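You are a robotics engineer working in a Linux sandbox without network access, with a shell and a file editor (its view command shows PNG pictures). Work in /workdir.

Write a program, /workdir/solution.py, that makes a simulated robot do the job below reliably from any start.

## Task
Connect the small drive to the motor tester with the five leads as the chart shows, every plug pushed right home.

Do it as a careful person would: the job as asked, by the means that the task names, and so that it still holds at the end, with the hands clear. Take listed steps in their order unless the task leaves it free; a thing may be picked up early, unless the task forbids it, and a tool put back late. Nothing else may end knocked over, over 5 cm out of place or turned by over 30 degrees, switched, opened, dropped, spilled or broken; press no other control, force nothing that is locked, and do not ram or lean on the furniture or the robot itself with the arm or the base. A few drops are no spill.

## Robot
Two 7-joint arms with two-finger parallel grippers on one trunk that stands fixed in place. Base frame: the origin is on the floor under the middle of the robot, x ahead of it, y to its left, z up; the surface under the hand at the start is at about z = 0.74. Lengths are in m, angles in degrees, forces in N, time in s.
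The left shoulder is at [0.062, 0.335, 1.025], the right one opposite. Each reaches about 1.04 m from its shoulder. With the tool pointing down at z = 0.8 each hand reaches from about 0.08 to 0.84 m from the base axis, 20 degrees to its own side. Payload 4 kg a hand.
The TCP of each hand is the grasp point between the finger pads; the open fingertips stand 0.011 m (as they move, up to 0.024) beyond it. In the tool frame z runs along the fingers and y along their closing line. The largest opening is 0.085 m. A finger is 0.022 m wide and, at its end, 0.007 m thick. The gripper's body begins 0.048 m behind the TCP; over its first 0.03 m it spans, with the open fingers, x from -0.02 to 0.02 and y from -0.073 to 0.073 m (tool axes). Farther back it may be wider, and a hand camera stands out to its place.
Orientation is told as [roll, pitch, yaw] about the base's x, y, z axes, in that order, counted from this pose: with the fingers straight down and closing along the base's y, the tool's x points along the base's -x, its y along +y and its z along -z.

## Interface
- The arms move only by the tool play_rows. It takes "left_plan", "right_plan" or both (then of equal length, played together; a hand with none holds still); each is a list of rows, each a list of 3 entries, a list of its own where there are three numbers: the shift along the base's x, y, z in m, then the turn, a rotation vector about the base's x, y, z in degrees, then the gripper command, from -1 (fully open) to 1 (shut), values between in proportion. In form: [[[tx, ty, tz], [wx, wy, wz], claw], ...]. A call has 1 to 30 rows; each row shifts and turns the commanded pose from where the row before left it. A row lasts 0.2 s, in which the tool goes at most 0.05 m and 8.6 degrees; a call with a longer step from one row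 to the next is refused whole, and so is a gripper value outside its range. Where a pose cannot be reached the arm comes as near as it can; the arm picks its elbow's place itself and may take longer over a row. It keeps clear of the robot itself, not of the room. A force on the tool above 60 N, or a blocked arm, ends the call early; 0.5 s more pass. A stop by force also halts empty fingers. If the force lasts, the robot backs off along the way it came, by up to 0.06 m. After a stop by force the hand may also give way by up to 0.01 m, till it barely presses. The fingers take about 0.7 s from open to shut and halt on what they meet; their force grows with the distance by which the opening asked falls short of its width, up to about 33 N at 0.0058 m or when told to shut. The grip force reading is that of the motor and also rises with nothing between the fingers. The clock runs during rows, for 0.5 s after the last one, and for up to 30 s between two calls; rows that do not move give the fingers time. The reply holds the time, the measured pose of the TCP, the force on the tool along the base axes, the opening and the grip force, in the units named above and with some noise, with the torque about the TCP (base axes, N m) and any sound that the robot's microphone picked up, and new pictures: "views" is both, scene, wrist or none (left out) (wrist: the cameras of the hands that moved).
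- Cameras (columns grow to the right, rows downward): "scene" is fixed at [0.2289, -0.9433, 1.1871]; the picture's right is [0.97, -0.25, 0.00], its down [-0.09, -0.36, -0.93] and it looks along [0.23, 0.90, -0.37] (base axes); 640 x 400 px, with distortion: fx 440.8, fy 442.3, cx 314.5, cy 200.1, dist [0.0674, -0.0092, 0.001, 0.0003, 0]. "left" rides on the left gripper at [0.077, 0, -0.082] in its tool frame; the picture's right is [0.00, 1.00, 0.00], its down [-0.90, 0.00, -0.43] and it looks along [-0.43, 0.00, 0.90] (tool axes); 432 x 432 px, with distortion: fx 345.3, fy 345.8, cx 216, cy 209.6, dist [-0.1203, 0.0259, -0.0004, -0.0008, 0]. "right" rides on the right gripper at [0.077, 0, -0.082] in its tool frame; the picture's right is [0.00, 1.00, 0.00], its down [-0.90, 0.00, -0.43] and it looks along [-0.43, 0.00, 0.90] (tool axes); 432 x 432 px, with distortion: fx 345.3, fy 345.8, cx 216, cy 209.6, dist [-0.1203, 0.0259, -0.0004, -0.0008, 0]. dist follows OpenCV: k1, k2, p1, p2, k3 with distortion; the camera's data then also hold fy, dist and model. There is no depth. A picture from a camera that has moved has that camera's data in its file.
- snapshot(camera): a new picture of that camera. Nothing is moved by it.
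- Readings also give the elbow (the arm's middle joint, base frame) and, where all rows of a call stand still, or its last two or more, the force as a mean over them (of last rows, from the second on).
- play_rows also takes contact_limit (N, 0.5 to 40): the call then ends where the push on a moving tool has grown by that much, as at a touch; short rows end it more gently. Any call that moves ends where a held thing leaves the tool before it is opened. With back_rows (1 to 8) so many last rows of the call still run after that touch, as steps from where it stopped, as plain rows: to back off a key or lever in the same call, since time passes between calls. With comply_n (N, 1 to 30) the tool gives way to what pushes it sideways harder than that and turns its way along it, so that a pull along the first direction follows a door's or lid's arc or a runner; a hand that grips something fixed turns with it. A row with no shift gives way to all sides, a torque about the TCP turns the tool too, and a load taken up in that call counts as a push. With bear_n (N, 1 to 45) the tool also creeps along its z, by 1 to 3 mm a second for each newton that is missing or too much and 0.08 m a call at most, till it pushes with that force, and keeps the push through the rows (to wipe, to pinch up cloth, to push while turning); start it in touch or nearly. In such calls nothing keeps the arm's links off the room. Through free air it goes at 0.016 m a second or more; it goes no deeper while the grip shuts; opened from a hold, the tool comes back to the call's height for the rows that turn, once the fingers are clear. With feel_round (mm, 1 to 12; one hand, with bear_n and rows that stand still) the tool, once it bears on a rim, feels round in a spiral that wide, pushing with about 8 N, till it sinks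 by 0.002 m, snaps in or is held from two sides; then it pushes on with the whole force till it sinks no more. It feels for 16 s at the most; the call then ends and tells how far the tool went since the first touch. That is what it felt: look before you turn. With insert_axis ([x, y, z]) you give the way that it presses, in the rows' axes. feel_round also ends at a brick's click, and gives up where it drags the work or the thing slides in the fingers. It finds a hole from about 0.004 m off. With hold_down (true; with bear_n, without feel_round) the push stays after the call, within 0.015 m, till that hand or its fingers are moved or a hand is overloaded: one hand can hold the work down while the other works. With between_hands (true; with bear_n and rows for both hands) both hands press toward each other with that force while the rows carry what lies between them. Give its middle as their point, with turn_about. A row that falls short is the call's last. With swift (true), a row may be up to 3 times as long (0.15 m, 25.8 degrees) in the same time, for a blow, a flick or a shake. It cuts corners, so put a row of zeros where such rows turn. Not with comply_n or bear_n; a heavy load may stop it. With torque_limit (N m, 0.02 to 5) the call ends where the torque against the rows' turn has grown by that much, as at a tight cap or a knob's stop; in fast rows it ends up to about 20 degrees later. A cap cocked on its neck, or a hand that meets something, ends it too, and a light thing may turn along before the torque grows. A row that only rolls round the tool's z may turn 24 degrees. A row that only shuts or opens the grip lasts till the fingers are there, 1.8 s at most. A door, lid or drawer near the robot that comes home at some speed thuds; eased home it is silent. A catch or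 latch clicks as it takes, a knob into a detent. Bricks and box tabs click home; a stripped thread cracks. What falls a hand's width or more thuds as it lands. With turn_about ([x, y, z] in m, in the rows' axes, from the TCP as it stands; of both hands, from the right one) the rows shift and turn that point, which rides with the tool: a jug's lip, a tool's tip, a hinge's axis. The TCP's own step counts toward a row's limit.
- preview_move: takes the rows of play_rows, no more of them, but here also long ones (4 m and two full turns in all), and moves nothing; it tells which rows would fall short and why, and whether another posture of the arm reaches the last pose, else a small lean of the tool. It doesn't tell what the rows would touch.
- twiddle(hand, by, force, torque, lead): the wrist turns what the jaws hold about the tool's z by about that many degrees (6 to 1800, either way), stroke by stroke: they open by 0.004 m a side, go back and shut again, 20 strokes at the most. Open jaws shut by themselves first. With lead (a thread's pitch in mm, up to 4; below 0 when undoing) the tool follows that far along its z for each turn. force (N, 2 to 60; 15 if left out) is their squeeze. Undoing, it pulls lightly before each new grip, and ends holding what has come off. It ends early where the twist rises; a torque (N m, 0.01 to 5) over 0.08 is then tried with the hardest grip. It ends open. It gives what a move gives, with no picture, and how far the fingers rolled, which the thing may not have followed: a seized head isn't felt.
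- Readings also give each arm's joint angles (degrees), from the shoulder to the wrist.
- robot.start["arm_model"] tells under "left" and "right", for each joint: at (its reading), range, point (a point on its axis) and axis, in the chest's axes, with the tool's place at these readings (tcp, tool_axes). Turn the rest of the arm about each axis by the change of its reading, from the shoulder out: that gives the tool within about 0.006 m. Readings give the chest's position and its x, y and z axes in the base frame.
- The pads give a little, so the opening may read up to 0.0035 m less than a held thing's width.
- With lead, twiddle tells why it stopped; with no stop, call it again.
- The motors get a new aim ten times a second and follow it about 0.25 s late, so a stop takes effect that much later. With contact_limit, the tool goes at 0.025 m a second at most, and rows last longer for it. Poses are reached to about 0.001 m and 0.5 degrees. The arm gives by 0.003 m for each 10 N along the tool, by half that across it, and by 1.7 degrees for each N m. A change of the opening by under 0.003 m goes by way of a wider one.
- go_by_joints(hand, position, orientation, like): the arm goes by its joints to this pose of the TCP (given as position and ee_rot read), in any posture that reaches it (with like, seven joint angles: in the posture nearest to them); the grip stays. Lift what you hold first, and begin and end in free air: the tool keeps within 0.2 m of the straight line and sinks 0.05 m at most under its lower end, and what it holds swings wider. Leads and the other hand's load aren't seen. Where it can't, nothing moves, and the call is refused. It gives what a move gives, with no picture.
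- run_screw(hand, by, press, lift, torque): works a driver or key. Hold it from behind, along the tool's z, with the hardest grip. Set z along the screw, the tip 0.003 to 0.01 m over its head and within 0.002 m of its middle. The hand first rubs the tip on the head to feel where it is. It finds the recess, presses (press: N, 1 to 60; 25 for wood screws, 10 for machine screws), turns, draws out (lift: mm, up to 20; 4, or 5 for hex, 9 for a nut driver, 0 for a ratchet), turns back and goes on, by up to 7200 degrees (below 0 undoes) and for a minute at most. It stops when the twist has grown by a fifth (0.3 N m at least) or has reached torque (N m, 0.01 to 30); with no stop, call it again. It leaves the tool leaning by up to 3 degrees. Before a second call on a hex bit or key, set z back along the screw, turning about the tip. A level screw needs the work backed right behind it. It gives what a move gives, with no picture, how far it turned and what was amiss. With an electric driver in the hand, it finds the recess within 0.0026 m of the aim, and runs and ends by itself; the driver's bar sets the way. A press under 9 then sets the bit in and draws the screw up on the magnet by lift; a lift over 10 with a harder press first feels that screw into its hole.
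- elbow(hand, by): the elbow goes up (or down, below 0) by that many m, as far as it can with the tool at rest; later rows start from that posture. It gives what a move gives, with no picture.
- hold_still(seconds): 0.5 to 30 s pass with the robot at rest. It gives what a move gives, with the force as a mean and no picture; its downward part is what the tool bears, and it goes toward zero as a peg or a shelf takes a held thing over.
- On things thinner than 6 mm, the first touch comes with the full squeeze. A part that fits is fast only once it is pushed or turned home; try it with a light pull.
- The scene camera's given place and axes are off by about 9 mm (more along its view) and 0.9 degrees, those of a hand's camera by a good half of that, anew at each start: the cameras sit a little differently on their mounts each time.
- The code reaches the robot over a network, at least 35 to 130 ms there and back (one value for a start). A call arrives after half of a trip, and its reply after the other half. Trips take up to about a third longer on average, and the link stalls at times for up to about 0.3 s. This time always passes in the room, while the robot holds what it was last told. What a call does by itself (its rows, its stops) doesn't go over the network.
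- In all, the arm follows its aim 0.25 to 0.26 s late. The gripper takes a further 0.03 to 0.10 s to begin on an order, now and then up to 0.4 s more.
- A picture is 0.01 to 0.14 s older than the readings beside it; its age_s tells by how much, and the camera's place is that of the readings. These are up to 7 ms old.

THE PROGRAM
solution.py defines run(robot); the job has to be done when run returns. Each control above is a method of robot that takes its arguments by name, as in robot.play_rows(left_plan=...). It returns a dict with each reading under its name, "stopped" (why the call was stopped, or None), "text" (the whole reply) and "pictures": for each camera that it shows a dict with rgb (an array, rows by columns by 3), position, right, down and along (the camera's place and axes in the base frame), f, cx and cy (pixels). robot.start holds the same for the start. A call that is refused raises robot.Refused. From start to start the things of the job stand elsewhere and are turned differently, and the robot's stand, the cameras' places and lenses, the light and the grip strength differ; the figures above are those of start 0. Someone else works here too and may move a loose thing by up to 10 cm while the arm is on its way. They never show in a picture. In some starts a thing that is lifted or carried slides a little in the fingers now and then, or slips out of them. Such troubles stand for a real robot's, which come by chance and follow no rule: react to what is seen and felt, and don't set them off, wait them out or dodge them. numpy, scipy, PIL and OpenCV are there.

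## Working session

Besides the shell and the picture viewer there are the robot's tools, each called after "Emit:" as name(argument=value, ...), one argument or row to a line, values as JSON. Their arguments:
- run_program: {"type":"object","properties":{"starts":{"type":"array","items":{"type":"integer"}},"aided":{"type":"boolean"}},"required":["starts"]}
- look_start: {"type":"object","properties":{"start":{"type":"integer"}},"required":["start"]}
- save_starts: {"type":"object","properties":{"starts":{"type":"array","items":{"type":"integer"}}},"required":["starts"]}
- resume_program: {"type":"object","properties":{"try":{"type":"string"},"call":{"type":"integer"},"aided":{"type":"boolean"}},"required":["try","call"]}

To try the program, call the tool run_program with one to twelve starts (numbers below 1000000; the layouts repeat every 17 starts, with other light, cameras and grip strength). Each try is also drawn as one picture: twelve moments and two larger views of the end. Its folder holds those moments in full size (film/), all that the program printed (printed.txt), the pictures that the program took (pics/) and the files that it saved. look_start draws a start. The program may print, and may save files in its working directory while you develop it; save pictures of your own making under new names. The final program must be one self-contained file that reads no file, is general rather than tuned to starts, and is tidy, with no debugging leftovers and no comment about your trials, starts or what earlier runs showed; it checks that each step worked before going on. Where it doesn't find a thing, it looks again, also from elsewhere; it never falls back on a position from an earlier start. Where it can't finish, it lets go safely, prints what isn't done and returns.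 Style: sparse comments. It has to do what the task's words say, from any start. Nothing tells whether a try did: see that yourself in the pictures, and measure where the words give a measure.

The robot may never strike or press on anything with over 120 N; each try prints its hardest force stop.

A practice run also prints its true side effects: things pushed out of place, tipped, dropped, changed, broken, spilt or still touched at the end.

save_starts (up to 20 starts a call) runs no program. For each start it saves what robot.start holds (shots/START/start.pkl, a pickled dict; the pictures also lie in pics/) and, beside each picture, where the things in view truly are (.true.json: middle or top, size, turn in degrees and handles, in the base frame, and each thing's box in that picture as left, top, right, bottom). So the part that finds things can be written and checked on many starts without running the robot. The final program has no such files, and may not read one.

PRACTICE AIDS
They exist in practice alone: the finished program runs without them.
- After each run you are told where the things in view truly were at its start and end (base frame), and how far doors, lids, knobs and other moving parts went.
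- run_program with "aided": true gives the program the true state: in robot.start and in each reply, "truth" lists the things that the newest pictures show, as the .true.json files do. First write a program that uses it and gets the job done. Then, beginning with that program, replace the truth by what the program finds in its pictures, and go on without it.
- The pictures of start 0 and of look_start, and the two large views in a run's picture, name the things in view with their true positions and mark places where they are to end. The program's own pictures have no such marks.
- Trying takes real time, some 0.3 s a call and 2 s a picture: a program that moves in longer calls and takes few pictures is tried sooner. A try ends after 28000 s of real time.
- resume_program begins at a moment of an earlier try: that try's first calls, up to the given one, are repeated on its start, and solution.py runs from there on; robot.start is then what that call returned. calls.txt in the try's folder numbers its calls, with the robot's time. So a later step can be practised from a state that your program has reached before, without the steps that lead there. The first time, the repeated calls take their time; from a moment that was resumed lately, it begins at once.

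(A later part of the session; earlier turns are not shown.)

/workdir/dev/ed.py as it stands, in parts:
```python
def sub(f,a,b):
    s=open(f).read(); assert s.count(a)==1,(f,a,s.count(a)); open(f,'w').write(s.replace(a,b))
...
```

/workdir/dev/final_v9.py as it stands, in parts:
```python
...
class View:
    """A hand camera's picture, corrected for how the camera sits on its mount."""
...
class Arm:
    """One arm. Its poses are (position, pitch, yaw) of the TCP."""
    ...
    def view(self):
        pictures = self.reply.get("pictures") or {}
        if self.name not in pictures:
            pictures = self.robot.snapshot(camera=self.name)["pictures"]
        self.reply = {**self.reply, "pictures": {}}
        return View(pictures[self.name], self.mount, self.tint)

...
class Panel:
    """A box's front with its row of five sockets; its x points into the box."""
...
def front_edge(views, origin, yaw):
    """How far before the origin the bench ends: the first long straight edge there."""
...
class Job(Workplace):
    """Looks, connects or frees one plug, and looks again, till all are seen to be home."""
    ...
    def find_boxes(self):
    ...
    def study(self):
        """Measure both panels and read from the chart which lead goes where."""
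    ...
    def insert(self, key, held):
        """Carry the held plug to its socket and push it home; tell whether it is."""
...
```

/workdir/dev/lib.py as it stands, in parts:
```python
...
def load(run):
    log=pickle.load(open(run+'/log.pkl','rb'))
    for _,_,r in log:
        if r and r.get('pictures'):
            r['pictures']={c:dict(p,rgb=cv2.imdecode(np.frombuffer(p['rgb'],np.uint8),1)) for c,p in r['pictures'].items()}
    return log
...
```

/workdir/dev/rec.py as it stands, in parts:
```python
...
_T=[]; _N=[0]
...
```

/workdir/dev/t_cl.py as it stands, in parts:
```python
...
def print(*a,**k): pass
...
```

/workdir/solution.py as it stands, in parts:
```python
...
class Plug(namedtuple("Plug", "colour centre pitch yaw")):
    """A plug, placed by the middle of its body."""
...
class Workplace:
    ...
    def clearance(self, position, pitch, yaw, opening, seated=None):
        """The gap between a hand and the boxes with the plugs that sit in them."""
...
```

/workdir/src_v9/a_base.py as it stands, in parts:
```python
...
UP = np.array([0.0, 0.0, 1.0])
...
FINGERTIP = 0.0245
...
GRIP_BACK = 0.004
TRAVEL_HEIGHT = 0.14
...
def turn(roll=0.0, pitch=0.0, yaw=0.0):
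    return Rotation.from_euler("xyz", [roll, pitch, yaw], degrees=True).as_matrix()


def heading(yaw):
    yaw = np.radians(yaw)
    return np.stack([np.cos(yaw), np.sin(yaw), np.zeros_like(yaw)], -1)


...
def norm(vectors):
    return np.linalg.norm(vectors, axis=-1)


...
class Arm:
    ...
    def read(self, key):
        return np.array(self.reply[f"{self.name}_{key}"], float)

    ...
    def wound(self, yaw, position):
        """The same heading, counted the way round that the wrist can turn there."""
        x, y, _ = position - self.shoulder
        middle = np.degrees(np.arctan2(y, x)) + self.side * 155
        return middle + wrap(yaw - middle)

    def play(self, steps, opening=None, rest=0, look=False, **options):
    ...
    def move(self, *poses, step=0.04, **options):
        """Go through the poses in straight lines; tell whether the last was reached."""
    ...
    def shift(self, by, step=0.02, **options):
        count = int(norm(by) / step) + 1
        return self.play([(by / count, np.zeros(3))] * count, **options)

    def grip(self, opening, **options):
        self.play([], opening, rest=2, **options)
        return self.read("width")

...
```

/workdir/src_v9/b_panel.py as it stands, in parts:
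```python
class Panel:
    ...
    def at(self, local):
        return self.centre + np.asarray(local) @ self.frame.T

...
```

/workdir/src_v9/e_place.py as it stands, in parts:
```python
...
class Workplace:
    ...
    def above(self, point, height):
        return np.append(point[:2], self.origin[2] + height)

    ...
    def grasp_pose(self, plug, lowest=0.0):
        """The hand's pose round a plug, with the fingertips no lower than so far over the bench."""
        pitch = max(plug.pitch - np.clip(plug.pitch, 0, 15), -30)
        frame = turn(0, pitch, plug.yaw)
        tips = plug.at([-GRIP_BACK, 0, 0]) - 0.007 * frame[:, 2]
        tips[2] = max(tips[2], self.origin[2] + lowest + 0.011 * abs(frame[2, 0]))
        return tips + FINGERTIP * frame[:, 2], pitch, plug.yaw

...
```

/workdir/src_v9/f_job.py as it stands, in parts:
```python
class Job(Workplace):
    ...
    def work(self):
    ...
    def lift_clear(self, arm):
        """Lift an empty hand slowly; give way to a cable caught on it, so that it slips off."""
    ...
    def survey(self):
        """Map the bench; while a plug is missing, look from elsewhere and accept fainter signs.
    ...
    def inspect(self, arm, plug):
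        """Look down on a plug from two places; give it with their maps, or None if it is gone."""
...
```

View /tmp/a.png

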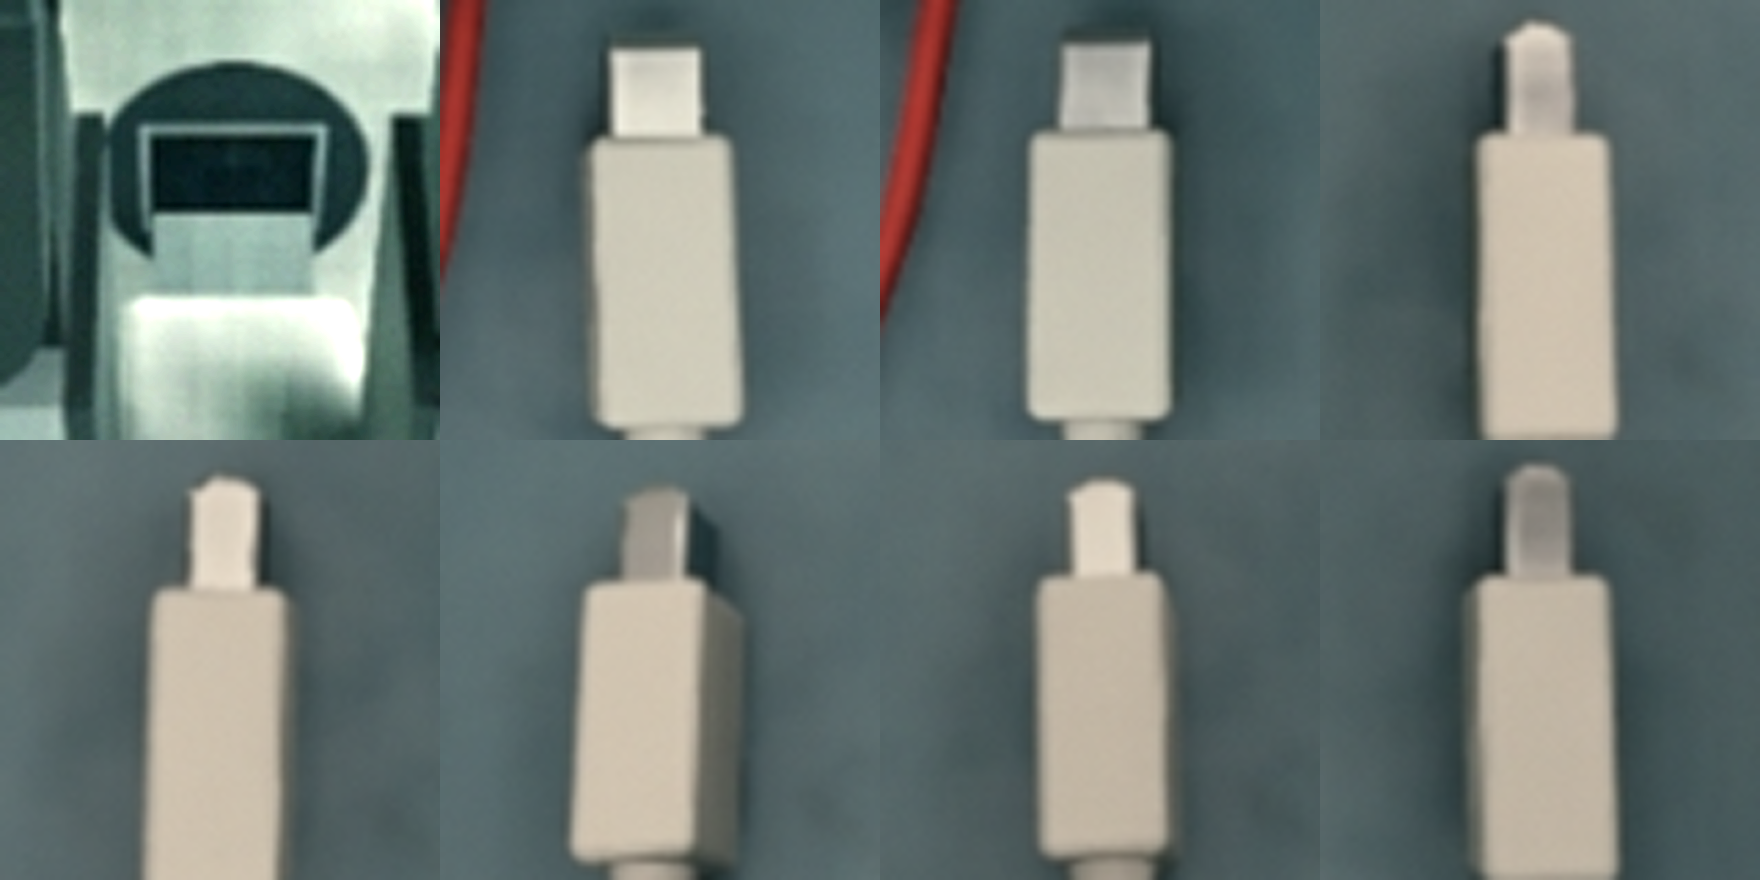

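```bash
cd /workdir && cat dev/build.sh dev/rec.py dev/ed.py dev/x_snag.py dev/inject.py; cat dev/seq.sh; ls runs/030_start3006/pics | head -8; cat runs/030_start3006/pics/007_left.json; grep -n snapshot runs/030_start3006/calls.txt | tr '\n' ';' | cut -c1-1800
```

```text
cd /workdir
if [ "$1" = final ]; then cat src/*.py | grep -v '#DBG' > solution.py; else cat src/*.py $1 dev/rec.py > solution.py; fi
python3 -m py_compile solution.py && wc -l solution.py

import pickle as _pk, time as _tm
class _Rec:
    def __init__(s, robot):
        s._r=robot; s.start=robot.start; s.Refused=robot.Refused; s.n=0; s.log=[('start',{},dict(robot.start))]; s.f=open('moves.txt','w')
    def __getattr__(s,name):
        fn=getattr(s._r,name)
        def call(**kw):
            t=_tm.time()
            try: r=fn(**kw)
            except s.Refused as e:
                print('REFUSED',name,e); s.log.append((name,kw,None)); raise
            s.n+=1; s.log.append((name,kw,dict(r)))
            if r.get('pictures'): _T[:]=(_T+[r.get('truth') or []])[-2:]
            hs=[h for h in ('left','right') if h+'_plan' in kw or kw.get('hand')==h]
            extra=[l[:110] for l in r['text'].split('\n') if not l.startswith(('left_','right_','chest','time_s')) and 'joints allow' not in l]
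            print(s.n,name,r.get('time_s'),f'({_tm.time()-t:.0f})',{k:v for k,v in kw.items() if not k.endswith('plan') and name=='play_rows'} or '',*[x for h in hs for x in [h[0]]+[r[h+'_'+k] for k in ('position','ee_rot','contact_force','width')]+[[round(j) for j in r[h+'_joint angles']]]],extra or '',file=s.f,flush=True)
            return r
        return call
_run=run
_T=[]; _N=[0]
np.set_printoptions(precision=4,suppress=True,linewidth=200,legacy='1.25')
def CMP(plug):
    T=[t for L in _T[::-1] for t in L if t['name']==plug.colour+' plug']
    if not T: return ''
    c=plug.at([0.0005 if plug.colour=='white' else 0.003,0,0])
    t=min(T,key=lambda t:norm(np.array(t['centre'])-c)-0.03*(t in _T[-1]))
    return f"[err {((c-t['centre'])@plug.frame*1000).round(1)} dyaw {(plug.yaw-t['yaw'])%180-90:.1f} pitch {plug.pitch:.1f} tilt {t.get('tilt')}]"
def SURVEY(job,b,loose):
    _N[0]+=1
    im=np.ascontiguousarray(np.clip(np.einsum('kxy,kc->xyc',b.leads,[[0,0,255],[0,220,255],[0,200,0],[255,90,40],[255,255,255]])+job.is_open(b.points)[...,None]*40,0,255).astype(np.uint8))
    px=lambda p:tuple(int(v) for v in (p-b.points[0,0])[1::-1]*1000)
    for p in loose.values(): cv2.arrowedLine(im,px(p.centre),px(p.at([0.05,0,0])),(255,0,255),2)
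    cv2.imwrite(f'map{_N[0]:02d}.png',im[::-1,::-1])
    T=[t for L in _T for t in L]
    bad=[(k,p.centre) for k,p in loose.items() if T and not any(t['name']==p.colour+' plug' and norm((p.centre-t['centre'])[:2])<0.012+t['centre'][2]-0.747 for t in T)]
    print('SURVEY',_N[0],'edge',round(job.edge,3),'missing',[k for k in job.unseated() if k not in loose],'BAD' if bad else '',bad or '')
_print=print
def run(robot):
    global print
    rec=_Rec(robot)
    def print(*a,**k):
        if 'file' in k or str(a[0])[0].isupper() and a[0]!='SURVEY': _print(*a,**k)
        if 'file' not in k: _print('>>>',*a,file=rec.f,flush=True)
    try: _run(rec)
    finally:
        for _,_,r in rec.log:
            if r and r.get('pictures'):
                r['pictures']={c:dict(p,rgb=cv2.imencode('.png',np.ascontiguousarray(p['rgb']))[1].tobytes()) for c,p in r['pictures'].items()}
        _pk.dump(rec.log,open('log.pkl','wb'))
def sub(f,a,b):
    s=open(f).read(); assert s.count(a)==1,(f,a,s.count(a)); open(f,'w').write(s.replace(a,b))
def between(f,a,b,new):
    s=open(f).read(); i=s.index(a); j=s.index(b,i) if b else len(s); open(f,'w').write(s[:i]+new+s[j:])
A,B,C,D,E,J=['/workdir/src/'+n+'.py' for n in ('a_base','b_panel','c_chart','d_plug','e_place','f_job')]


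def run(robot):
    job=Job(robot); arm=job.arms[0]; arm.opening=0.0
    job.above=lambda p,h: np.append(p[:2],0.74+h)
    for i in range(6):
        ok=arm.shift(job.above(arm.position, CLEAR_HEIGHT) - arm.position, contact_limit=4, look=True)
        if ok: break
        pull=arm.read("contact_force"); print('Snag',pull,arm.position,arm.read('moment'))
        arm.shift(0.02*pull/norm(pull),opening=0.06,contact_limit=4,look=True)


class _Inject:
    """Development only: lets go of a carried plug now and then."""
    def __init__(s, robot):
        s._r=robot; s.start=robot.start; s.Refused=robot.Refused; s.w={'left':1,'right':1}; s.left=4
        s.rng=np.random.default_rng(int(np.sum(robot.start['pictures']['scene']['rgb'],dtype=np.int64)))
    def __getattr__(s,name): return getattr(s._r,name)
    def play_rows(s,**kw):
        h='left' if 'left_plan' in kw else 'right'; plan=kw[h+'_plan']; S=np.sum([x[0] for x in plan],0); w=s.w[h]
        p=(0.3 if S[2]<0 else 0.08)*(1.6 if w>0.016 else 0.8)
        if s.left and 0.013<w<0.019 and plan[0][2]==1 and norm(S)>0.05 and len(kw)==1 and s.rng.random()<p:
            s.left-=1; n=s.rng.integers(2,len(plan)+1); Z=[0,0,0]
            s._r.play_rows(**{h+'_plan':plan[:n]+[[Z,Z,-0.8]]*2})
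            r=dict(s._r.play_rows(**{h+'_plan':[[Z,Z,1]]*2})); r['stopped']='injected'; print('inject',n,len(plan),r[h+'_width'])
        else: r=s._r.play_rows(**kw)
        s.w[h]=r[h+'_width']; return r
_run0=run
def run(robot): _run0(_Inject(robot))
cd /workdir; python3 dev/sum.py "$@" | sed -E 's/miss  BAD( [a-z]+ [01]( +-?[0-9]\.[0-9]+){3})+ +//; s/ h0\.[0-9]+\/[0-9]\.[0-9] d[0-9.]+( \*)?( p[0-9]+)+ s-?[0-9.]+[0-9]/ IN/g; s/ c[a-z]inf//g; s/<All five.*/OK/; s/ DRAG /~/' | grep -vE '^[0-9]+ miss [a-z]+ [01]$' | cut -c1-90 | awk '/^==/ {printf "\n"} /^$/ {next} {printf "%s | ", $0}'; echo
000_left.json
000_left.png
000_right.json
000_right.png
000_scene.json
000_scene.png
003_left.json
003_left.png
{"position": [0.3914, 0.1264, 0.9957], "right": [-0.0886, 0.996, -0.0002], "down": [0.7597, 0.0677, 0.6468], "along": [0.6442, 0.0571, -0.7627], "f": 345.3, "cx": 216.0, "cy": 209.6, "fy": 345.8, "dist": [-0.1203, 0.0259, -0.0004, -0.0008, 0], "model": "radial", "age_s": 0.038}21:21 55.1 s snapshot;22:22 55.2 s snapshot;29:29 88.7 s snapshot;30:30 88.8 s snapshot;37:37 120.3 s snapshot;38:38 120.3 s snapshot;45:45 150.6 s snapshot;46:46 150.7 s snapshot;67:67 210.0 s snapshot;68:68 210.1 s snapshot;75:75 241.2 s snapshot;76:76 241.3 s snapshot;83:83 271.9 s snapshot;84:84 272.0 s snapshot;91:91 304.6 s snapshot;92:92 304.6 s snapshot;113:113 356.0 s snapshot;114:114 356.1 s snapshot;121:121 386.2 s snapshot;122:122 386.3 s snapshot;130:130 418.1 s snapshot;131:131 418.2 s snapshot;152:152 469.5 s snapshot;153:153 469.6 s snapshot;174:174 518.2 s snapshot;175:175 518.3 s snapshot;197:197 573.2 s snapshot;198:198 573.3 s snapshot;220:220 627.7 s snapshot;221:221 627.8 s snapshot;243:243 678.5 s snapshot;244:244 678.5 s snapshot;257:257 712.3 s snapshot;258:258 712.4 s snapshot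;272:272 750.0 s snapshot;273:273 750.1 s snapshot;294:294 806.1 s snapshot;295:295 806.1 s snapshot;316:316 858.6 s snapshot;317:317 858.6 s snapshot;330:330 892.1 s snapshot;331:331 892.2 s snapshot;338:338 918.5 s snapshot;339:339 918.6 s snapshot;352:352 953.4 s snapshot;353:353 953.5 s snapshot;366:366 988.6 s snapshot;367:367 988.7 s snapshot;381:381 1027.8 s snapshot;382:382 1027.8 s snapshot;389:389 1053.5 s snapshot;390:390 1053.6 s snapshot;397:397 1078.9 s snapshot;398:398 1079.0 s snapshot;405:405 1105.7 s snapshot;406:406 1105.8 s snapshot;413:413 1131.7 s snapshot;414:414 1131.7 s snapshot;427:427 1166.6 s snapshot;428:428 1166.7 s snapshot;442:442 1204.7 s snapshot;443:443 1204.8 s snapshot;456:456 1239.8 s snapshot;457:457 1239.8 s snapshot;464:464 1266.9 s snapshot;465:465 1266.9 s snapshot;479:479 1304.5 s snapshot;480:480 1304.6 s snapshot;493:493 1338.7 s snapshot;494:494 1338.8 s snapshot;508:508 1376.1 s snapshot;509:509 1376.2 s snapshot;516:516 1402
```

```bash
cd /workdir && cat dev/lib.py | head -60; grep -n DBG src/*.py | cut -c1-220
```

```text
import pickle, cv2, numpy as np, glob, sys
np.set_printoptions(precision=4,suppress=True,linewidth=170)
def load(run):
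    log=pickle.load(open(run+'/log.pkl','rb'))
    for _,_,r in log:
        if r and r.get('pictures'):
            r['pictures']={c:dict(p,rgb=cv2.imdecode(np.frombuffer(p['rgb'],np.uint8),1)) for c,p in r['pictures'].items()}
    return log
def tile(ims,cols,out='/tmp/a.png',sc=1):
    ims=[cv2.resize(i,None,fx=sc,fy=sc,interpolation=cv2.INTER_AREA if sc<1 else cv2.INTER_CUBIC) for i in ims]
    ims=[np.dstack([i]*3) if i.ndim==2 else i for i in ims]
    H=max(i.shape[0] for i in ims);W=max(i.shape[1] for i in ims)
    ims=[cv2.copyMakeBorder(i,0,H-i.shape[0]+2,0,W-i.shape[1]+2,0) for i in ims]
    while len(ims)%cols: ims.append(ims[0]*0)
    cv2.imwrite(out,np.vstack([np.hstack(ims[i:i+cols]) for i in range(0,len(ims),cols)])[...,::-1])
def tag(im,t):
    im=np.ascontiguousarray(im).copy(); cv2.putText(im,str(t),(4,16),0,0.55,(255,255,0),1); return im
if __name__=='__main__':
    log=load(sys.argv[1]); a,b=int(sys.argv[2]),int(sys.argv[3])
    ims=[tag(p['rgb'][::-1,::-1],f'{i} {c}') for i,(_,_,r) in enumerate(log) if a<=i<=b and r and r.get('pictures') for c,p in r['pictures'].items() if c!='scene']
    tile(ims,int(sys.argv[4]) if len(sys.argv)>4 else 4,sc=float(sys.argv[5]) if len(sys.argv)>5 else 1)
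src/c_chart.py:80:        print("chart", best.min().round(2), (best.sum() - second.sum()).round(2)) #DBG
src/e_place.py:152:        if options: print("drag", (self.plug.colour, self.end), self.plug.centre, "cost", (b := min(options, key=lambda o: o[0]))[0], *b[1], b[2]) #DBG
src/f_job.py:58:            print("snag", pull, arm.position) #DBG
src/f_job.py:121:            SURVEY(self, maps[-1], loose) #DBG
src/f_job.py:161:            if not walled: print("clash", self.clash(key, loose[key], loose)) #DBG
src/f_job.py:164:        print("next", key, loose[key].centre, loose[key].yaw) #DBG
src/f_job.py:195:        w, o = frozenset(loose), [] #DBG
src/f_job.py:196:        while w: o.append(best(w)[1]); w -= {o[-1]} #DBG
src/f_job.py:197:        print("order", " ".join(f"{c}{e}" for c, e in o), round(best(frozenset(loose))[0], 2)) #DBG
src/f_job.py:244:            print("both", bool(second)) #DBG
src/f_job.py:282:            print("inspect: nothing") #DBG
src/f_job.py:294:        print("inspect", np.round([s for s, _ in sights], 2), np.round([f[1] for f in fits], 2), CMP(found)) #DBG
src/f_job.py:308:        print("way_in", taken(plug.FLANKS), taken(plug.TOP)) #DBG
src/f_job.py:312:        if hooked: print("hooked") #DBG
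src/f_job.py:319:                print("ahead", ahead[0]) #DBG
src/f_job.py:353:        print("pick failed", x, z + FINGERTIP, arm.read("width"), arm.position[2]) #DBG
src/f_job.py:362:        print("lift failed", arm.read("width")) #DBG
src/f_job.py:399:        print("hold", share, "was", held.centre, held.pitch, CMP(expected), "now", CMP(seen)) #DBG
src/f_job.py:402:        print("slid px", round(slid, 1)) #DBG
src/f_job.py:424:            print("depth", self.depth(end, held)) #DBG
src/f_job.py:428:                print("depth", self.depth(end, held)) #DBG
src/f_job.py:446:                print("press", -push) #DBG
src/f_job.py:450:            print("short", short) #DBG
src/f_job.py:467:            print("check", key, gap) #DBG
```

```bash
cd /workdir && cat > dev/state.py <<'E'
"""python3 dev/state.py RUN > snippet: the job's knowledge, worked out again from a run's pictures."""
import sys,glob,json,os,pickle,cv2,numpy as np
sys.path.insert(0,'dev')
import final_v9 as S
run=sys.argv[1]
def pic(f):
    p={k:(np.array(v) if isinstance(v,list) else v) for k,v in json.load(open(f[:-3]+'json')).items()}
    p['rgb']=cv2.imread(f)[...,::-1]; return p
class R: start=pickle.load(open('shots/0/start.pkl','rb'))
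job=S.Job(R)
for arm in job.arms:
    q=[f for f in sorted(glob.glob(f'{run}/pics/*_{arm.name}.png'))][1:]
    arm.view=lambda arm=arm,q=q: S.View(pic(q.pop(0)),arm.mount,arm.tint)
    arm.move=lambda *a,**k: True
    arm.relax=lambda: None
job.find_boxes(); job.study()
edge=S.front_edge([a.view() for a in job.arms],job.origin,job.panels[0].yaw)
L=lambda x: f'np.array({np.round(x,6).tolist()})'
print('\n\ndef STATE(job):')
print('    job.panels=[%s]'%','.join(f'Panel({L(p.centre)},{p.yaw:.3f})' for p in job.panels))
print(f'    job.wiring={job.wiring}; job.edge={edge:.3f}')
for i,a in enumerate(job.arms): print(f'    job.arms[{i}].mount={L(a.mount)}; job.arms[{i}].tint={L(a.tint)}')
print('    job.find_boxes=job.study=lambda: None')
E
python3 dev/state.py runs/030_start3006 | tee dev/s3006.py; python3 - <<'E'
import pickle,sys,numpy as np
sys.path.insert(0,'/workdir/dev')
import final_v9 as S
class R: start=pickle.load(open('/workdir/shots/0/start.pkl','rb'))
a=S.Arm(R,'right'); print(a.reach,a.hand_length,a.shoulder); print(R.start['arm_model']['right']['range'])
E
```

```text
def STATE(job):
    job.panels=[Panel(np.array([0.560282, 0.149952, 0.796911]),-0.011),Panel(np.array([0.559295, -0.150339, 0.796636]),0.085)]
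    job.wiring=[{'red': 0, 'yellow': 1, 'green': 3, 'blue': 2, 'white': 4}, {'red': 2, 'yellow': 3, 'green': 0, 'blue': 1, 'white': 4}]; job.edge=0.314
    job.arms[0].mount=np.array([0.002345, 0.001396, -0.003981, 0.008082, 0.008123, 0.001528]); job.arms[0].tint=np.array([-0.011455000378191471, -0.09429900348186493, 5.05824613571167])
    job.arms[1].mount=np.array([0.000578, -0.003898, 0.007099, -0.002022, 0.000795, 0.008829]); job.arms[1].tint=np.array([0.011164000257849693, -0.10297200083732605, 4.930575847625732])
    job.find_boxes=job.study=lambda: None
[0.24870501 0.7242606 ] 0.30950008077543373 [ 0.0564 -0.3338  1.0247]
[[-175.0, 175.0], [-126.0, 126.0], [-175.0, 175.0], [2.0, 145.0], [-175.0, 175.0], [-117.0, 117.0], [-175.0, 175.0]]
```

```bash
cd /workdir && cat > dev/x_tip.py <<'E'


def rolled(arm, goal, roll, yaw, step=0.02, **options):
    position, angles = arm.position, np.append(arm.read("ee_rot")[:2], arm.yaw)
    change = np.array([roll, 0, yaw]) - angles
    count = int(max(norm(goal - position) / step, np.abs(change).sum() / 8.4)) + 1
    frames = Rotation.from_euler("xyz", np.linspace(angles, angles + change, count + 1), degrees=True)
    spins = (frames[1:] * frames[:-1].inv()).as_rotvec(degrees=True)
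    return arm.play([((goal - position) / count, spin) for spin in spins], **options)


def WHITE(tag):
    print(tag.upper(), [(t['centre'], t['yaw'], t['foot_top_z']) for t in _T[-1] if t['name'] == 'white plug' and t['centre'][1] < 0])


def run(robot):
    job = Job(robot); STATE(job); key = ('white', 1); arm = job.arms[1]
    job.seated = set(job.KEYS) - {key}
    bench, loose = job.survey()
    plug, maps = job.inspect(arm, loose[key]); WHITE('before')
    position, pitch, yaw = job.grasp_pose(plug, 0.0105); yaw = arm.wound(yaw, position)
    arm.move((job.above(position, TRAVEL_HEIGHT), 0, yaw), opening=0.023, rest=3)
    arm.move((position, 0, yaw), step=0.02)
    print('Width', arm.grip(0.0, look=True)); WHITE('gripped')
    arm.shift(0.03 * UP)
    new = yaw + SWING
    spot = job.above(plug.at([-0.08, 0, 0]) + 0.08 * heading(new), 0)
    frame = turn(ROLL, 0, new); side = np.sign(ROLL)
    goal = spot - frame @ [GRIP_BACK, -side * 0.007, -FINGERTIP - 0.0105]
    print('Roll', rolled(arm, goal + 0.03 * UP, ROLL, new, look=True)); WHITE('rolled')
    arm.shift(-0.033 * UP, 0.004, contact_limit=2, look=True); WHITE('down')
    print('Above', arm.position - goal)
    arm.shift(0.003 * UP)
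    arm.grip(0.021, look=True); WHITE('opened')
    arm.shift(0.025 * heading(new - side * 90), 0.004, look=True); WHITE('out')
    rolled(arm, job.above(spot, TRAVEL_HEIGHT), 0, new, look=True); WHITE('up')
    job.lift_clear(arm)
    global PATIENCE
    PATIENCE = 2
    try: job.work(); print('Done')
    except Stuck as e: print('Stuck', e)
E
printf '\nROLL, SWING = 55, 60\n' > /tmp/p.py; cat dev/s3006.py dev/x_tip.py /tmp/p.py > /tmp/x.py; sh dev/build.sh /tmp/x.py
```

```text
1483 solution.py
```

Emit:
resume_program(
  try="030_start3006",
  call=315,
  aided=true,
)

```text
start 3006: the program ran to its end; ended at 961 s after 44 calls; force stops 0; side effects: none; picture: runs/031_start3006/film.png
truly, at the start (base frame, m): blue lead middle [0.284, 0.023, 0.743]; blue plug middle [0.27, 0.304, 0.747], turned 3.0 degrees; blue plug middle [0.298, -0.259, 0.747], turned -177.0 degrees; white lead middle [0.424, -0.055, 0.744]; white plug middle [0.469, 0.22, 0.748], turned -15.0 degrees; white plug middle [0.387, -0.332, 0.747], turned 172.0 degrees; red lead middle [0.39, 0.107, 0.743]; red plug middle [0.392, 0.389, 0.747], turned 0.0 degrees; red plug middle [0.388, -0.175, 0.747], turned 180.0 degrees; green lead middle [0.545, -0.118, 0.743]; green plug middle [0.548, 0.164, 0.747], turned -1.0 degrees; green plug middle [0.542, -0.4, 0.747], turned 179.0 degrees; yellow lead middle [0.458, 0.02, 0.743]; yellow plug middle [0.451, 0.301, 0.747], turned -6.0 degrees; yellow plug middle [0.466, -0.262, 0.747], turned -179.0 degrees
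truly, at the end (base frame, m): blue lead middle [0.409, 0.021, 0.766]; blue plug middle [0.546, 0.15, 0.796], turned -90.0 degrees; blue plug middle [0.546, -0.105, 0.796], turned -90.0 degrees; white lead middle [0.404, -0.057, 0.757]; white plug middle [0.543, 0.06, 0.796], turned -90.0 degrees; white plug middle [0.383, -0.314, 0.748], turned -147.0 degrees; red lead middle [0.44, 0.044, 0.765]; red plug middle [0.546, 0.24, 0.796], turned -90.0 degrees; red plug middle [0.546, -0.15, 0.796], turned -90.0 degrees; green lead middle [0.407, -0.006, 0.771]; green plug middle [0.546, 0.105, 0.796], turned -125.0 degrees; green plug middle [0.546, -0.06, 0.796], turned -90.0 degrees; yellow lead middle [0.44, 0.003, 0.768]; yellow plug middle [0.546, 0.195, 0.796], turned -90.0 degrees; yellow plug middle [0.546, -0.195, 0.796], turned -90.0 degrees
BEFORE [([0.361, -0.315, 0.748], -158.0, [0.74, 0.757])]
Width 0.0152
GRIPPED [([0.36, -0.316, 0.748], -156.0, [0.74, 0.757])]
Roll True
ROLLED [([0.385, -0.306, 0.777], 22.0, [0.767, 0.788])]
DOWN [([0.386, -0.307, 0.751], 24.0, [0.74, 0.761])]
Above [-0.0351 -0.0139  0.0092]
OPENED [([0.385, -0.312, 0.749], -161.0, [0.74, 0.757])]
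OUT [([0.385, -0.312, 0.748], -144.0, [0.74, 0.757])]
UP [([0.385, -0.312, 0.748], -144.0, [0.74, 0.757])]
Stuck too many attempts in a row failed
```

```bash
cd /workdir && cut -c1-260 runs/031_start3006/moves.txt | sed -n 1,40p; python3 dev/lib.py runs/031_start3006 1 18 4
```

```text
1 snapshot None (2)  ['taken']
2 snapshot None (1)  ['taken']
>>> SURVEY 1 edge 0.314 missing []  
3 play_rows 864.7 (7) {'views': 'wrist'} r [0.3908, -0.3718, 0.881] [0.1, 12.2, -89.9] [0.4, 0.3, -0.4] 0.0851 [-48, 25, -39, 118, 5, 44, 97] 
4 play_rows 866.5 (3) {'views': 'wrist'} r [0.3306, -0.3721, 0.8815] [0.0, 11.6, -90.0] [-0.5, 0.2, -0.5] 0.0851 [-56, 19, -42, 128, 2, 41, 103] 
>>> inspect [1.5 1.5] [0.86 0.86 0.84 0.86] [err [ 1.2 -0.9 -1.9] dyaw -19.8 pitch 5.8 tilt 90]
>>> BEFORE [([0.361, -0.315, 0.748], -158.0, [0.74, 0.757])]
5 play_rows 869.5 (2)  r [0.3602, -0.311, 0.8795] [0.1, 0.2, -87.9] [0.0, 0.4, 0.3] 0.0229 [-26, 18, -36, 126, 16, 40, 71] 
6 play_rows 871.3 (1)  r [0.36, -0.3123, 0.7736] [0.0, 0.2, -87.9] [0.5, -0.5, 0.8] 0.0229 [-12, 33, -19, 133, 33, 19, 56] 
7 play_rows 872.5 (3) {'views': 'wrist'} r [0.36, -0.312, 0.7739] [-0.3, -0.1, -87.9] [-0.3, 0.4, 0.6] 0.0152 [-11, 33, -19, 133, 33, 19, 56] 
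>>> Width 0.0152
>>> GRIPPED [([0.36, -0.316, 0.748], -156.0, [0.74, 0.757])]
8 play_rows 873.5 (4)  r [0.3602, -0.3128, 0.8036] [-0.3, -0.2, -87.9] [0.0, 0.0, -0.5] 0.0152 [-16, 28, -25, 131, 28, 26, 60] 
9 play_rows 875.2 (7) {'views': 'wrist'} r [0.3769, -0.3057, 0.8015] [17.4, 0.0, -68.3] [-0.1, 0.1, 0.4] 0.0152 [-7, 25, -5, 145, 39, -8, 74] ['right hand out of reach, approached as far as the arm can: row 5 (row 5: joint 4 at its end (1 is at the shoul']
>>> Roll True
>>> ROLLED [([0.385, -0.306, 0.777], 22.0, [0.767, 0.788])]
10 play_rows 878.3 (9) {'contact_limit': 2, 'views': 'wrist'} r [0.3777, -0.3072, 0.7748] [17.4, 0.5, -68.3] [1.2, 0.4, 1.1] 0.0152 [-38, 42, -48, 145, -60, -26, 175] ['stopped in row 9 (right hand): the force on the tool changed by as much as was asked; the c
>>> DOWN [([0.386, -0.307, 0.751], 24.0, [0.74, 0.761])]
>>> Above [-0.0351 -0.0139  0.0092]
11 play_rows 879.0 (2)  r [0.3782, -0.3064, 0.7774] [17.4, 0.5, -68.3] [-0.8, -0.6, -0.5] 0.0152 [-37, 42, -48, 145, -60, -26, 175] 
12 play_rows 880.2 (4) {'views': 'wrist'} r [0.3782, -0.3065, 0.7775] [17.4, 0.5, -68.3] [-0.5, 0.5, -0.4] 0.0212 [-37, 42, -48, 145, -60, -25, 175] 
>>> OPENED [([0.385, -0.312, 0.749], -161.0, [0.74, 0.757])]
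13 play_rows 881.8 (2) {'views': 'wrist'} r [0.3714, -0.3174, 0.7806] [16.8, 0.7, -68.4] [0.4, 0.0, 0.2] 0.0212 [-37, 38, -42, 145, -57, -20, 174] ['right hand out of reach, approached as far as the arm can: row 5 (row 5: joint 4, 7 at its end (1 is at the sh'
>>> OUT [([0.385, -0.312, 0.748], -144.0, [0.74, 0.757])]
14 play_rows 884.7 (4) {'views': 'wrist'} r [0.4285, -0.2745, 0.8808] [-0.4, 0.0, -27.7] [0.1, 0.6, 0.1] 0.021 [23, 22, 19, 115, -9, 45, 153] 
>>> UP [([0.385, -0.312, 0.748], -144.0, [0.74, 0.757])]
15 play_rows 891.6 (8) {'contact_limit': 4} r [0.4282, -0.2744, 1.0399] [-0.3, -0.1, -27.8] [0.7, -1.0, 0.7] 0.0214 [24, 10, 18, 97, -3, 74, 147] 
16 play_rows 893.6 (2)  r [0.3701, -0.238, 1.1486] [0.1, 2.9, -3.1] [0.1, 0.3, -0.1] 0.0853 [27, 3, 12, 85, -2, 95, 162] 
17 go_by_joints 898.2 (5)  r [0.3699, -0.2377, 1.1487] [-0.1, 3.2, -3.0] [0.1, -0.4, 0.2] 0.0853 [-41, 11, -69, 83, 9, 96, 150] 
18 snapshot None (1)  ['taken']
19 snapshot None (1)  ['taken']
>>> SURVEY 2 edge 0.314 missing []  
>>> order white1 0.2
>>> next ('white', 1) [ 0.3858 -0.3142  0.7473] -70
20 play_rows 904.6 (5) {'views': 'wrist'} r [0.4324, -0.355, 0.8799] [0.2, 11.6, -69.7] [1.0, 0.0, -0.8] 0.0853 [-41, 32, -42, 109, 13, 52, 105] 
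21 play_rows 906.4 (3) {'views': 'wrist'} r [0.3763, -0.3756, 0.8809] [-0.2, 12.0, -70.3] [0.1, 0.5, -0.1] 0.0853 [-50, 27, -44, 117, 11, 49, 111] 
>>> inspect [1.5 1.5] [0.86 0.86 0.85 0.85] [err [ 0.8 -1.  -1.3] dyaw -19.3 pitch 5.7 tilt 90]
>>> way_in 0.0 0.0
22 play_rows 909.3 (2)  r [0.3836, -0.3084, 0.8805] [0.3, 0.1, -73.1] [-0.1, 0.4, 0.6] 0.0231 [-24, 20, -35, 122, 17, 42, 85] 
23 play_rows 910.5 (1)  r [0.3823, -0.3081, 0.795] [-0.3, 0.0, -73.6] [-0.2, 0.0, 0.2] 0.0231 [-14, 31, -24, 128, 29, 26, 74] 
```

View /tmp/a.png

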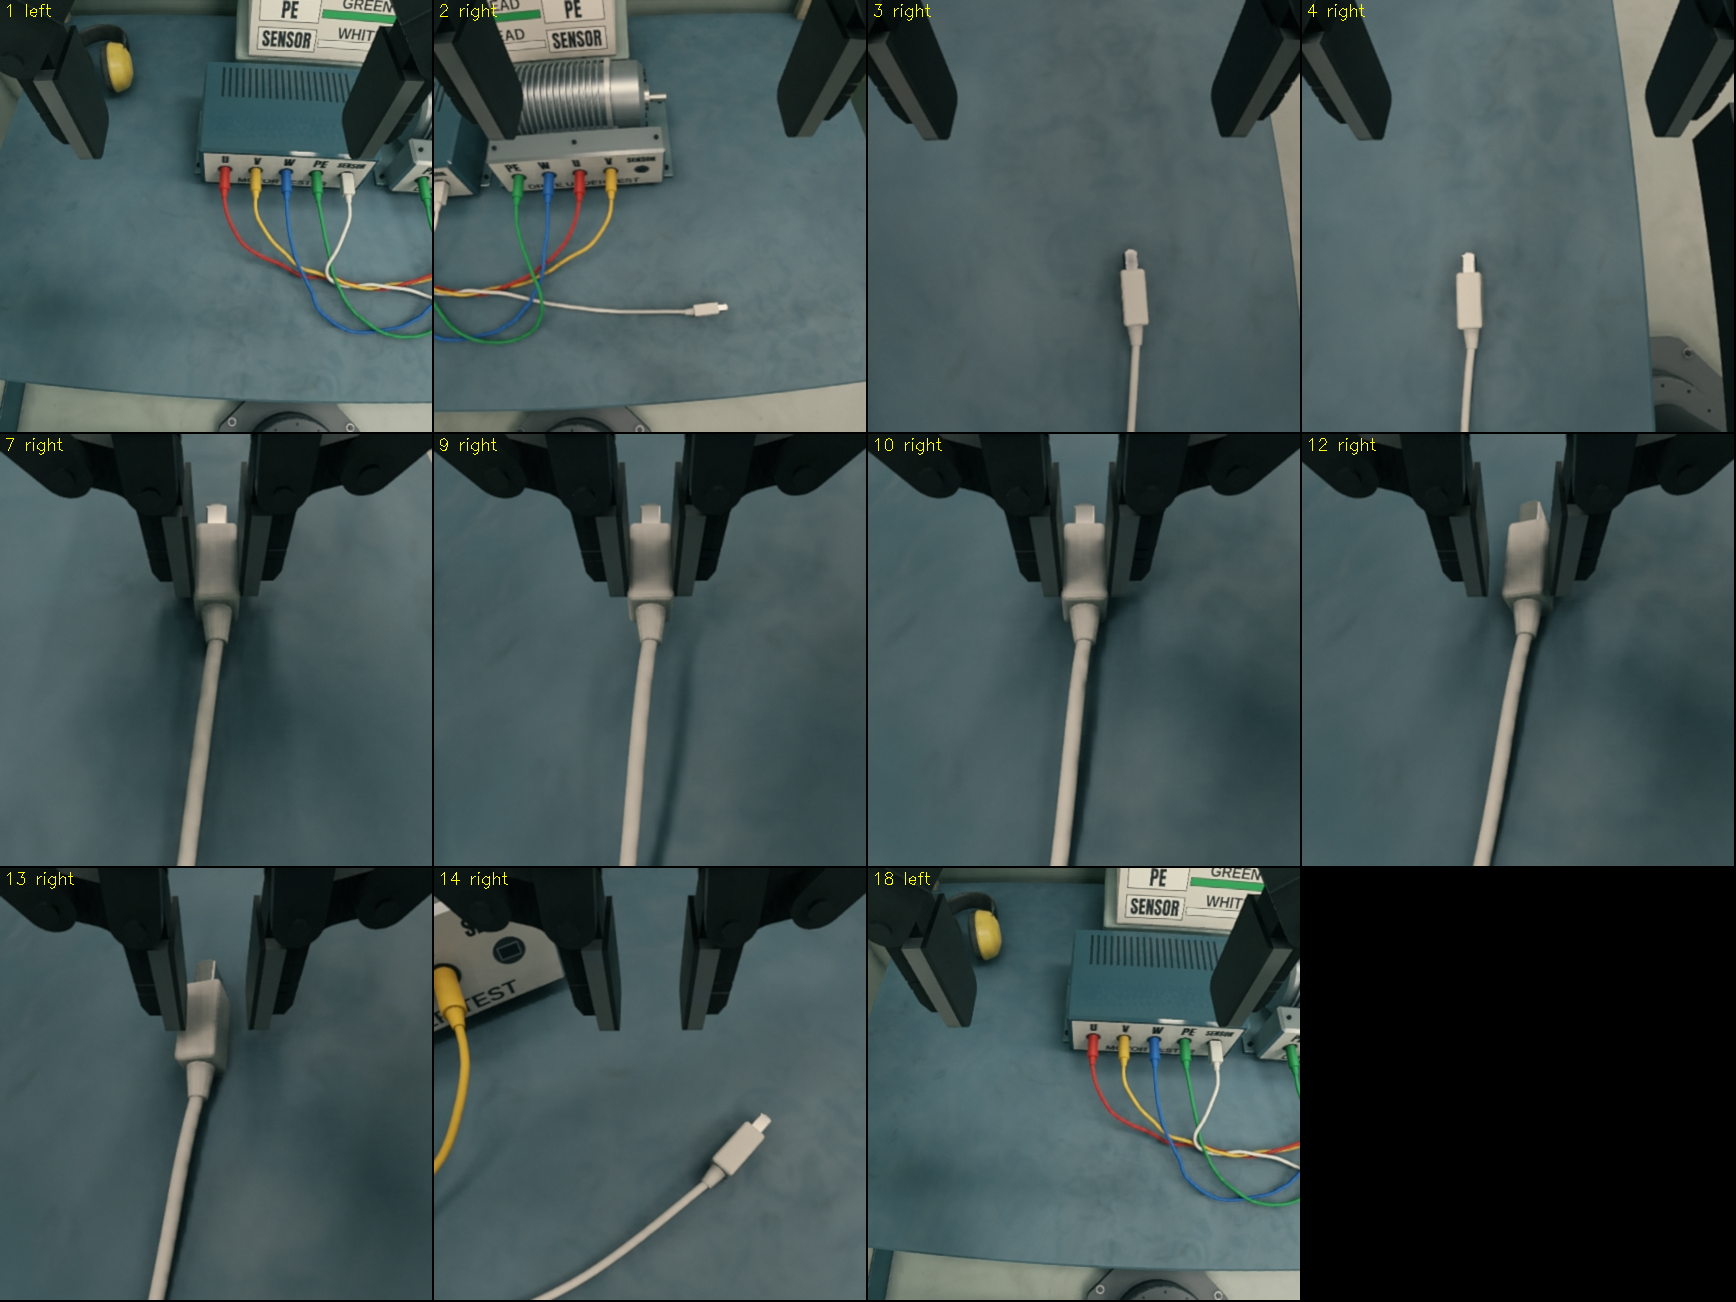

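```bash
cd /workdir && python3 - <<'E'
exec(open('dev/ed.py').read())
sub('dev/x_tip.py',"    print('Roll', rolled","    arm.move((job.above(spot, 0.065), 0, new))\n    print('Roll', rolled")
E
printf '\nROLL, SWING = 55, 75\n' > /tmp/p.py; cat dev/s3006.py dev/x_tip.py /tmp/p.py > /tmp/x.py; sh dev/build.sh /tmp/x.py; grep -h -B1 ">>> hold" runs/02[489]*/moves.txt | grep -oE "\] 0\.01[0-9]+ \[" | sort | uniq -c
```

```text
1484 solution.py
      1 ] 0.0144 [
      6 ] 0.0145 [
     25 ] 0.0146 [
     43 ] 0.0147 [
     47 ] 0.0148 [
     39 ] 0.0149 [
     22 ] 0.015 [
     29 ] 0.0151 [
     22 ] 0.0152 [
     15 ] 0.0153 [
     14 ] 0.0154 [
      6 ] 0.0155 [
      2 ] 0.0156 [
      2 ] 0.0158 [
      2 ] 0.0159 [
      1 ] 0.016 [
      1 ] 0.0163 [
      3 ] 0.0166 [
      2 ] 0.0168 [
      3 ] 0.0169 [
     10 ] 0.017 [
     12 ] 0.0171 [
     13 ] 0.0172 [
     17 ] 0.0173 [
      7 ] 0.0174 [
      3 ] 0.0175 [
      1 ] 0.0176 [
```

Emit:
resume_program(
  try="030_start3006",
  call=315,
  aided=true,
)

```text
start 3006: the program ran to its end; ended at 959 s after 45 calls; force stops 0; side effects: none; picture: runs/032_start3006/film.png
truly, at the start (base frame, m): blue lead middle [0.284, 0.023, 0.743]; blue plug middle [0.27, 0.304, 0.747], turned 3.0 degrees; blue plug middle [0.298, -0.259, 0.747], turned -177.0 degrees; white lead middle [0.424, -0.055, 0.744]; white plug middle [0.469, 0.22, 0.748], turned -15.0 degrees; white plug middle [0.387, -0.332, 0.747], turned 172.0 degrees; red lead middle [0.39, 0.107, 0.743]; red plug middle [0.392, 0.389, 0.747], turned 0.0 degrees; red plug middle [0.388, -0.175, 0.747], turned 180.0 degrees; green lead middle [0.545, -0.118, 0.743]; green plug middle [0.548, 0.164, 0.747], turned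 -1.0 degrees; green plug middle [0.542, -0.4, 0.747], turned 179.0 degrees; yellow lead middle [0.458, 0.02, 0.743]; yellow plug middle [0.451, 0.301, 0.747], turned -6.0 degrees; yellow plug middle [0.466, -0.262, 0.747], turned -179.0 degrees
truly, at the end (base frame, m): blue lead middle [0.409, 0.021, 0.766]; blue plug middle [0.546, 0.15, 0.796], turned -90.0 degrees; blue plug middle [0.546, -0.105, 0.796], turned -90.0 degrees; white lead middle [0.399, -0.05, 0.757]; white plug middle [0.543, 0.06, 0.796], turned -90.0 degrees; white plug middle [0.441, -0.26, 0.748], turned -99.0 degrees; red lead middle [0.44, 0.044, 0.764]; red plug middle [0.546, 0.24, 0.796], turned -90.0 degrees; red plug middle [0.546, -0.15, 0.796], turned -90.0 degrees; green lead middle [0.407, -0.006, 0.771]; green plug middle [0.546, 0.105, 0.796], turned -125.0 degrees; green plug middle [0.546, -0.06, 0.796], turned -90.0 degrees; yellow lead middle [0.44, 0.003, 0.768]; yellow plug middle [0.546, 0.195, 0.796], turned -90.0 degrees; yellow plug middle [0.546, -0.195, 0.796], turned -90.0 degrees
BEFORE [([0.361, -0.315, 0.748], -158.0, [0.74, 0.757])]
Width 0.0151
GRIPPED [([0.359, -0.315, 0.748], -173.0, [0.74, 0.757])]
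Roll True
ROLLED [([0.433, -0.257, 0.781], 77.0, [0.77, 0.792])]
DOWN [([0.434, -0.257, 0.751], 77.0, [0.74, 0.762])]
Above [ 0.0011 -0.0003  0.0004]
OPENED [([0.441, -0.259, 0.749], -113.0, [0.74, 0.757])]
OUT [([0.441, -0.259, 0.748], -97.0, [0.74, 0.757])]
UP [([0.441, -0.259, 0.748], -97.0, [0.74, 0.757])]
Stuck too many attempts in a row failed
```

```bash
cd /workdir && printf '\nROLL, SWING = -55, 45\n' > /tmp/p.py; cat dev/s3006.py dev/x_tip.py /tmp/p.py > /tmp/x.py; sh dev/build.sh /tmp/x.py; python3 dev/lib.py runs/032_start3006 7 16 3; python3 - <<'E'
import pickle,numpy as np
import solution as S
class R: start=pickle.load(open('/workdir/shots/0/start.pkl','rb'))
job=S.Job(R); S.STATE(job); job.seated=set(job.KEYS)-{('white',1)}
plug=S.Plug('white',np.array([.361,-.315,.748]),0,-88)
import types
for sw in (0,15,30,45,60,75,90):
  for roll in (55,-55):
    new=-88+sw; spot=job.above(plug.at([-.08,0,0])+.08*S.heading(new),0); F=S.turn(roll,0,new)
    goal=spot-F@[.004,-np.sign(roll)*.007,-.035]
    t=S.turn; S.turn=lambda r=0,p=0,y=0,**k: t(roll,p,y)
    c=job.clearance(goal,0,new,.021); S.turn=t
    print(sw,roll,goal,round(c,3),round(S.norm(goal+.3095*F[:,2]-job.arms[1].shoulder),3))
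E
```

```text
1484 solution.py
0 55 [ 0.3362 -0.3119  0.7656] 0.172 0.087
0 -55 [ 0.3855 -0.3101  0.7656] 0.019 0.589
15 55 [ 0.3569 -0.3149  0.7656] 0.156 0.114
15 -55 [ 0.404  -0.3005  0.7656] 0.021 0.605
30 55 [ 0.3776 -0.3126  0.7656] 0.14 0.175
30 -55 [ 0.4194 -0.2864  0.7656] 0.004 0.611
45 55 [ 0.397  -0.3049  0.7656] 0.121 0.243
45 -55 [ 0.4306 -0.2688  0.7656] 0.004 0.607
60 55 [ 0.4137 -0.2925  0.7656] 0.099 0.311
60 -55 [ 0.4369 -0.249   0.7656] 0.0 0.593
75 55 [ 0.4267 -0.2762  0.7656] 0.081 0.375
75 -55 [ 0.4378 -0.2281  0.7656] 0.005 0.569
90 55 [ 0.435  -0.257   0.7656] 0.07 0.434
90 -55 [ 0.4333 -0.2078  0.7656] 0.039 0.535
```

View /tmp/a.png

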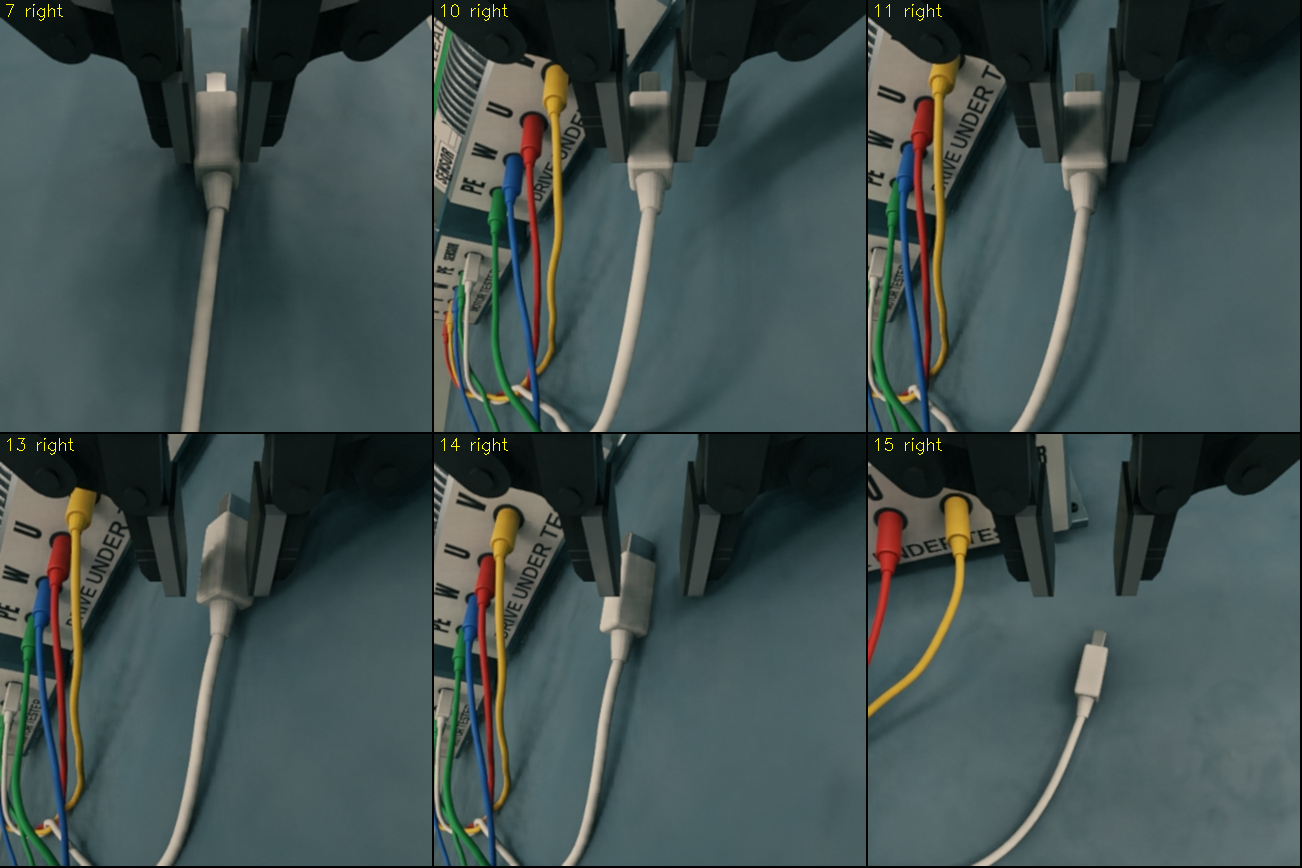

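```bash
cd /workdir && printf '\nROLL, SWING = -55, 0\n' > /tmp/p.py; cat dev/s3006.py dev/x_tip.py /tmp/p.py > /tmp/x.py; sh dev/build.sh /tmp/x.py
```

```text
1484 solution.py
```

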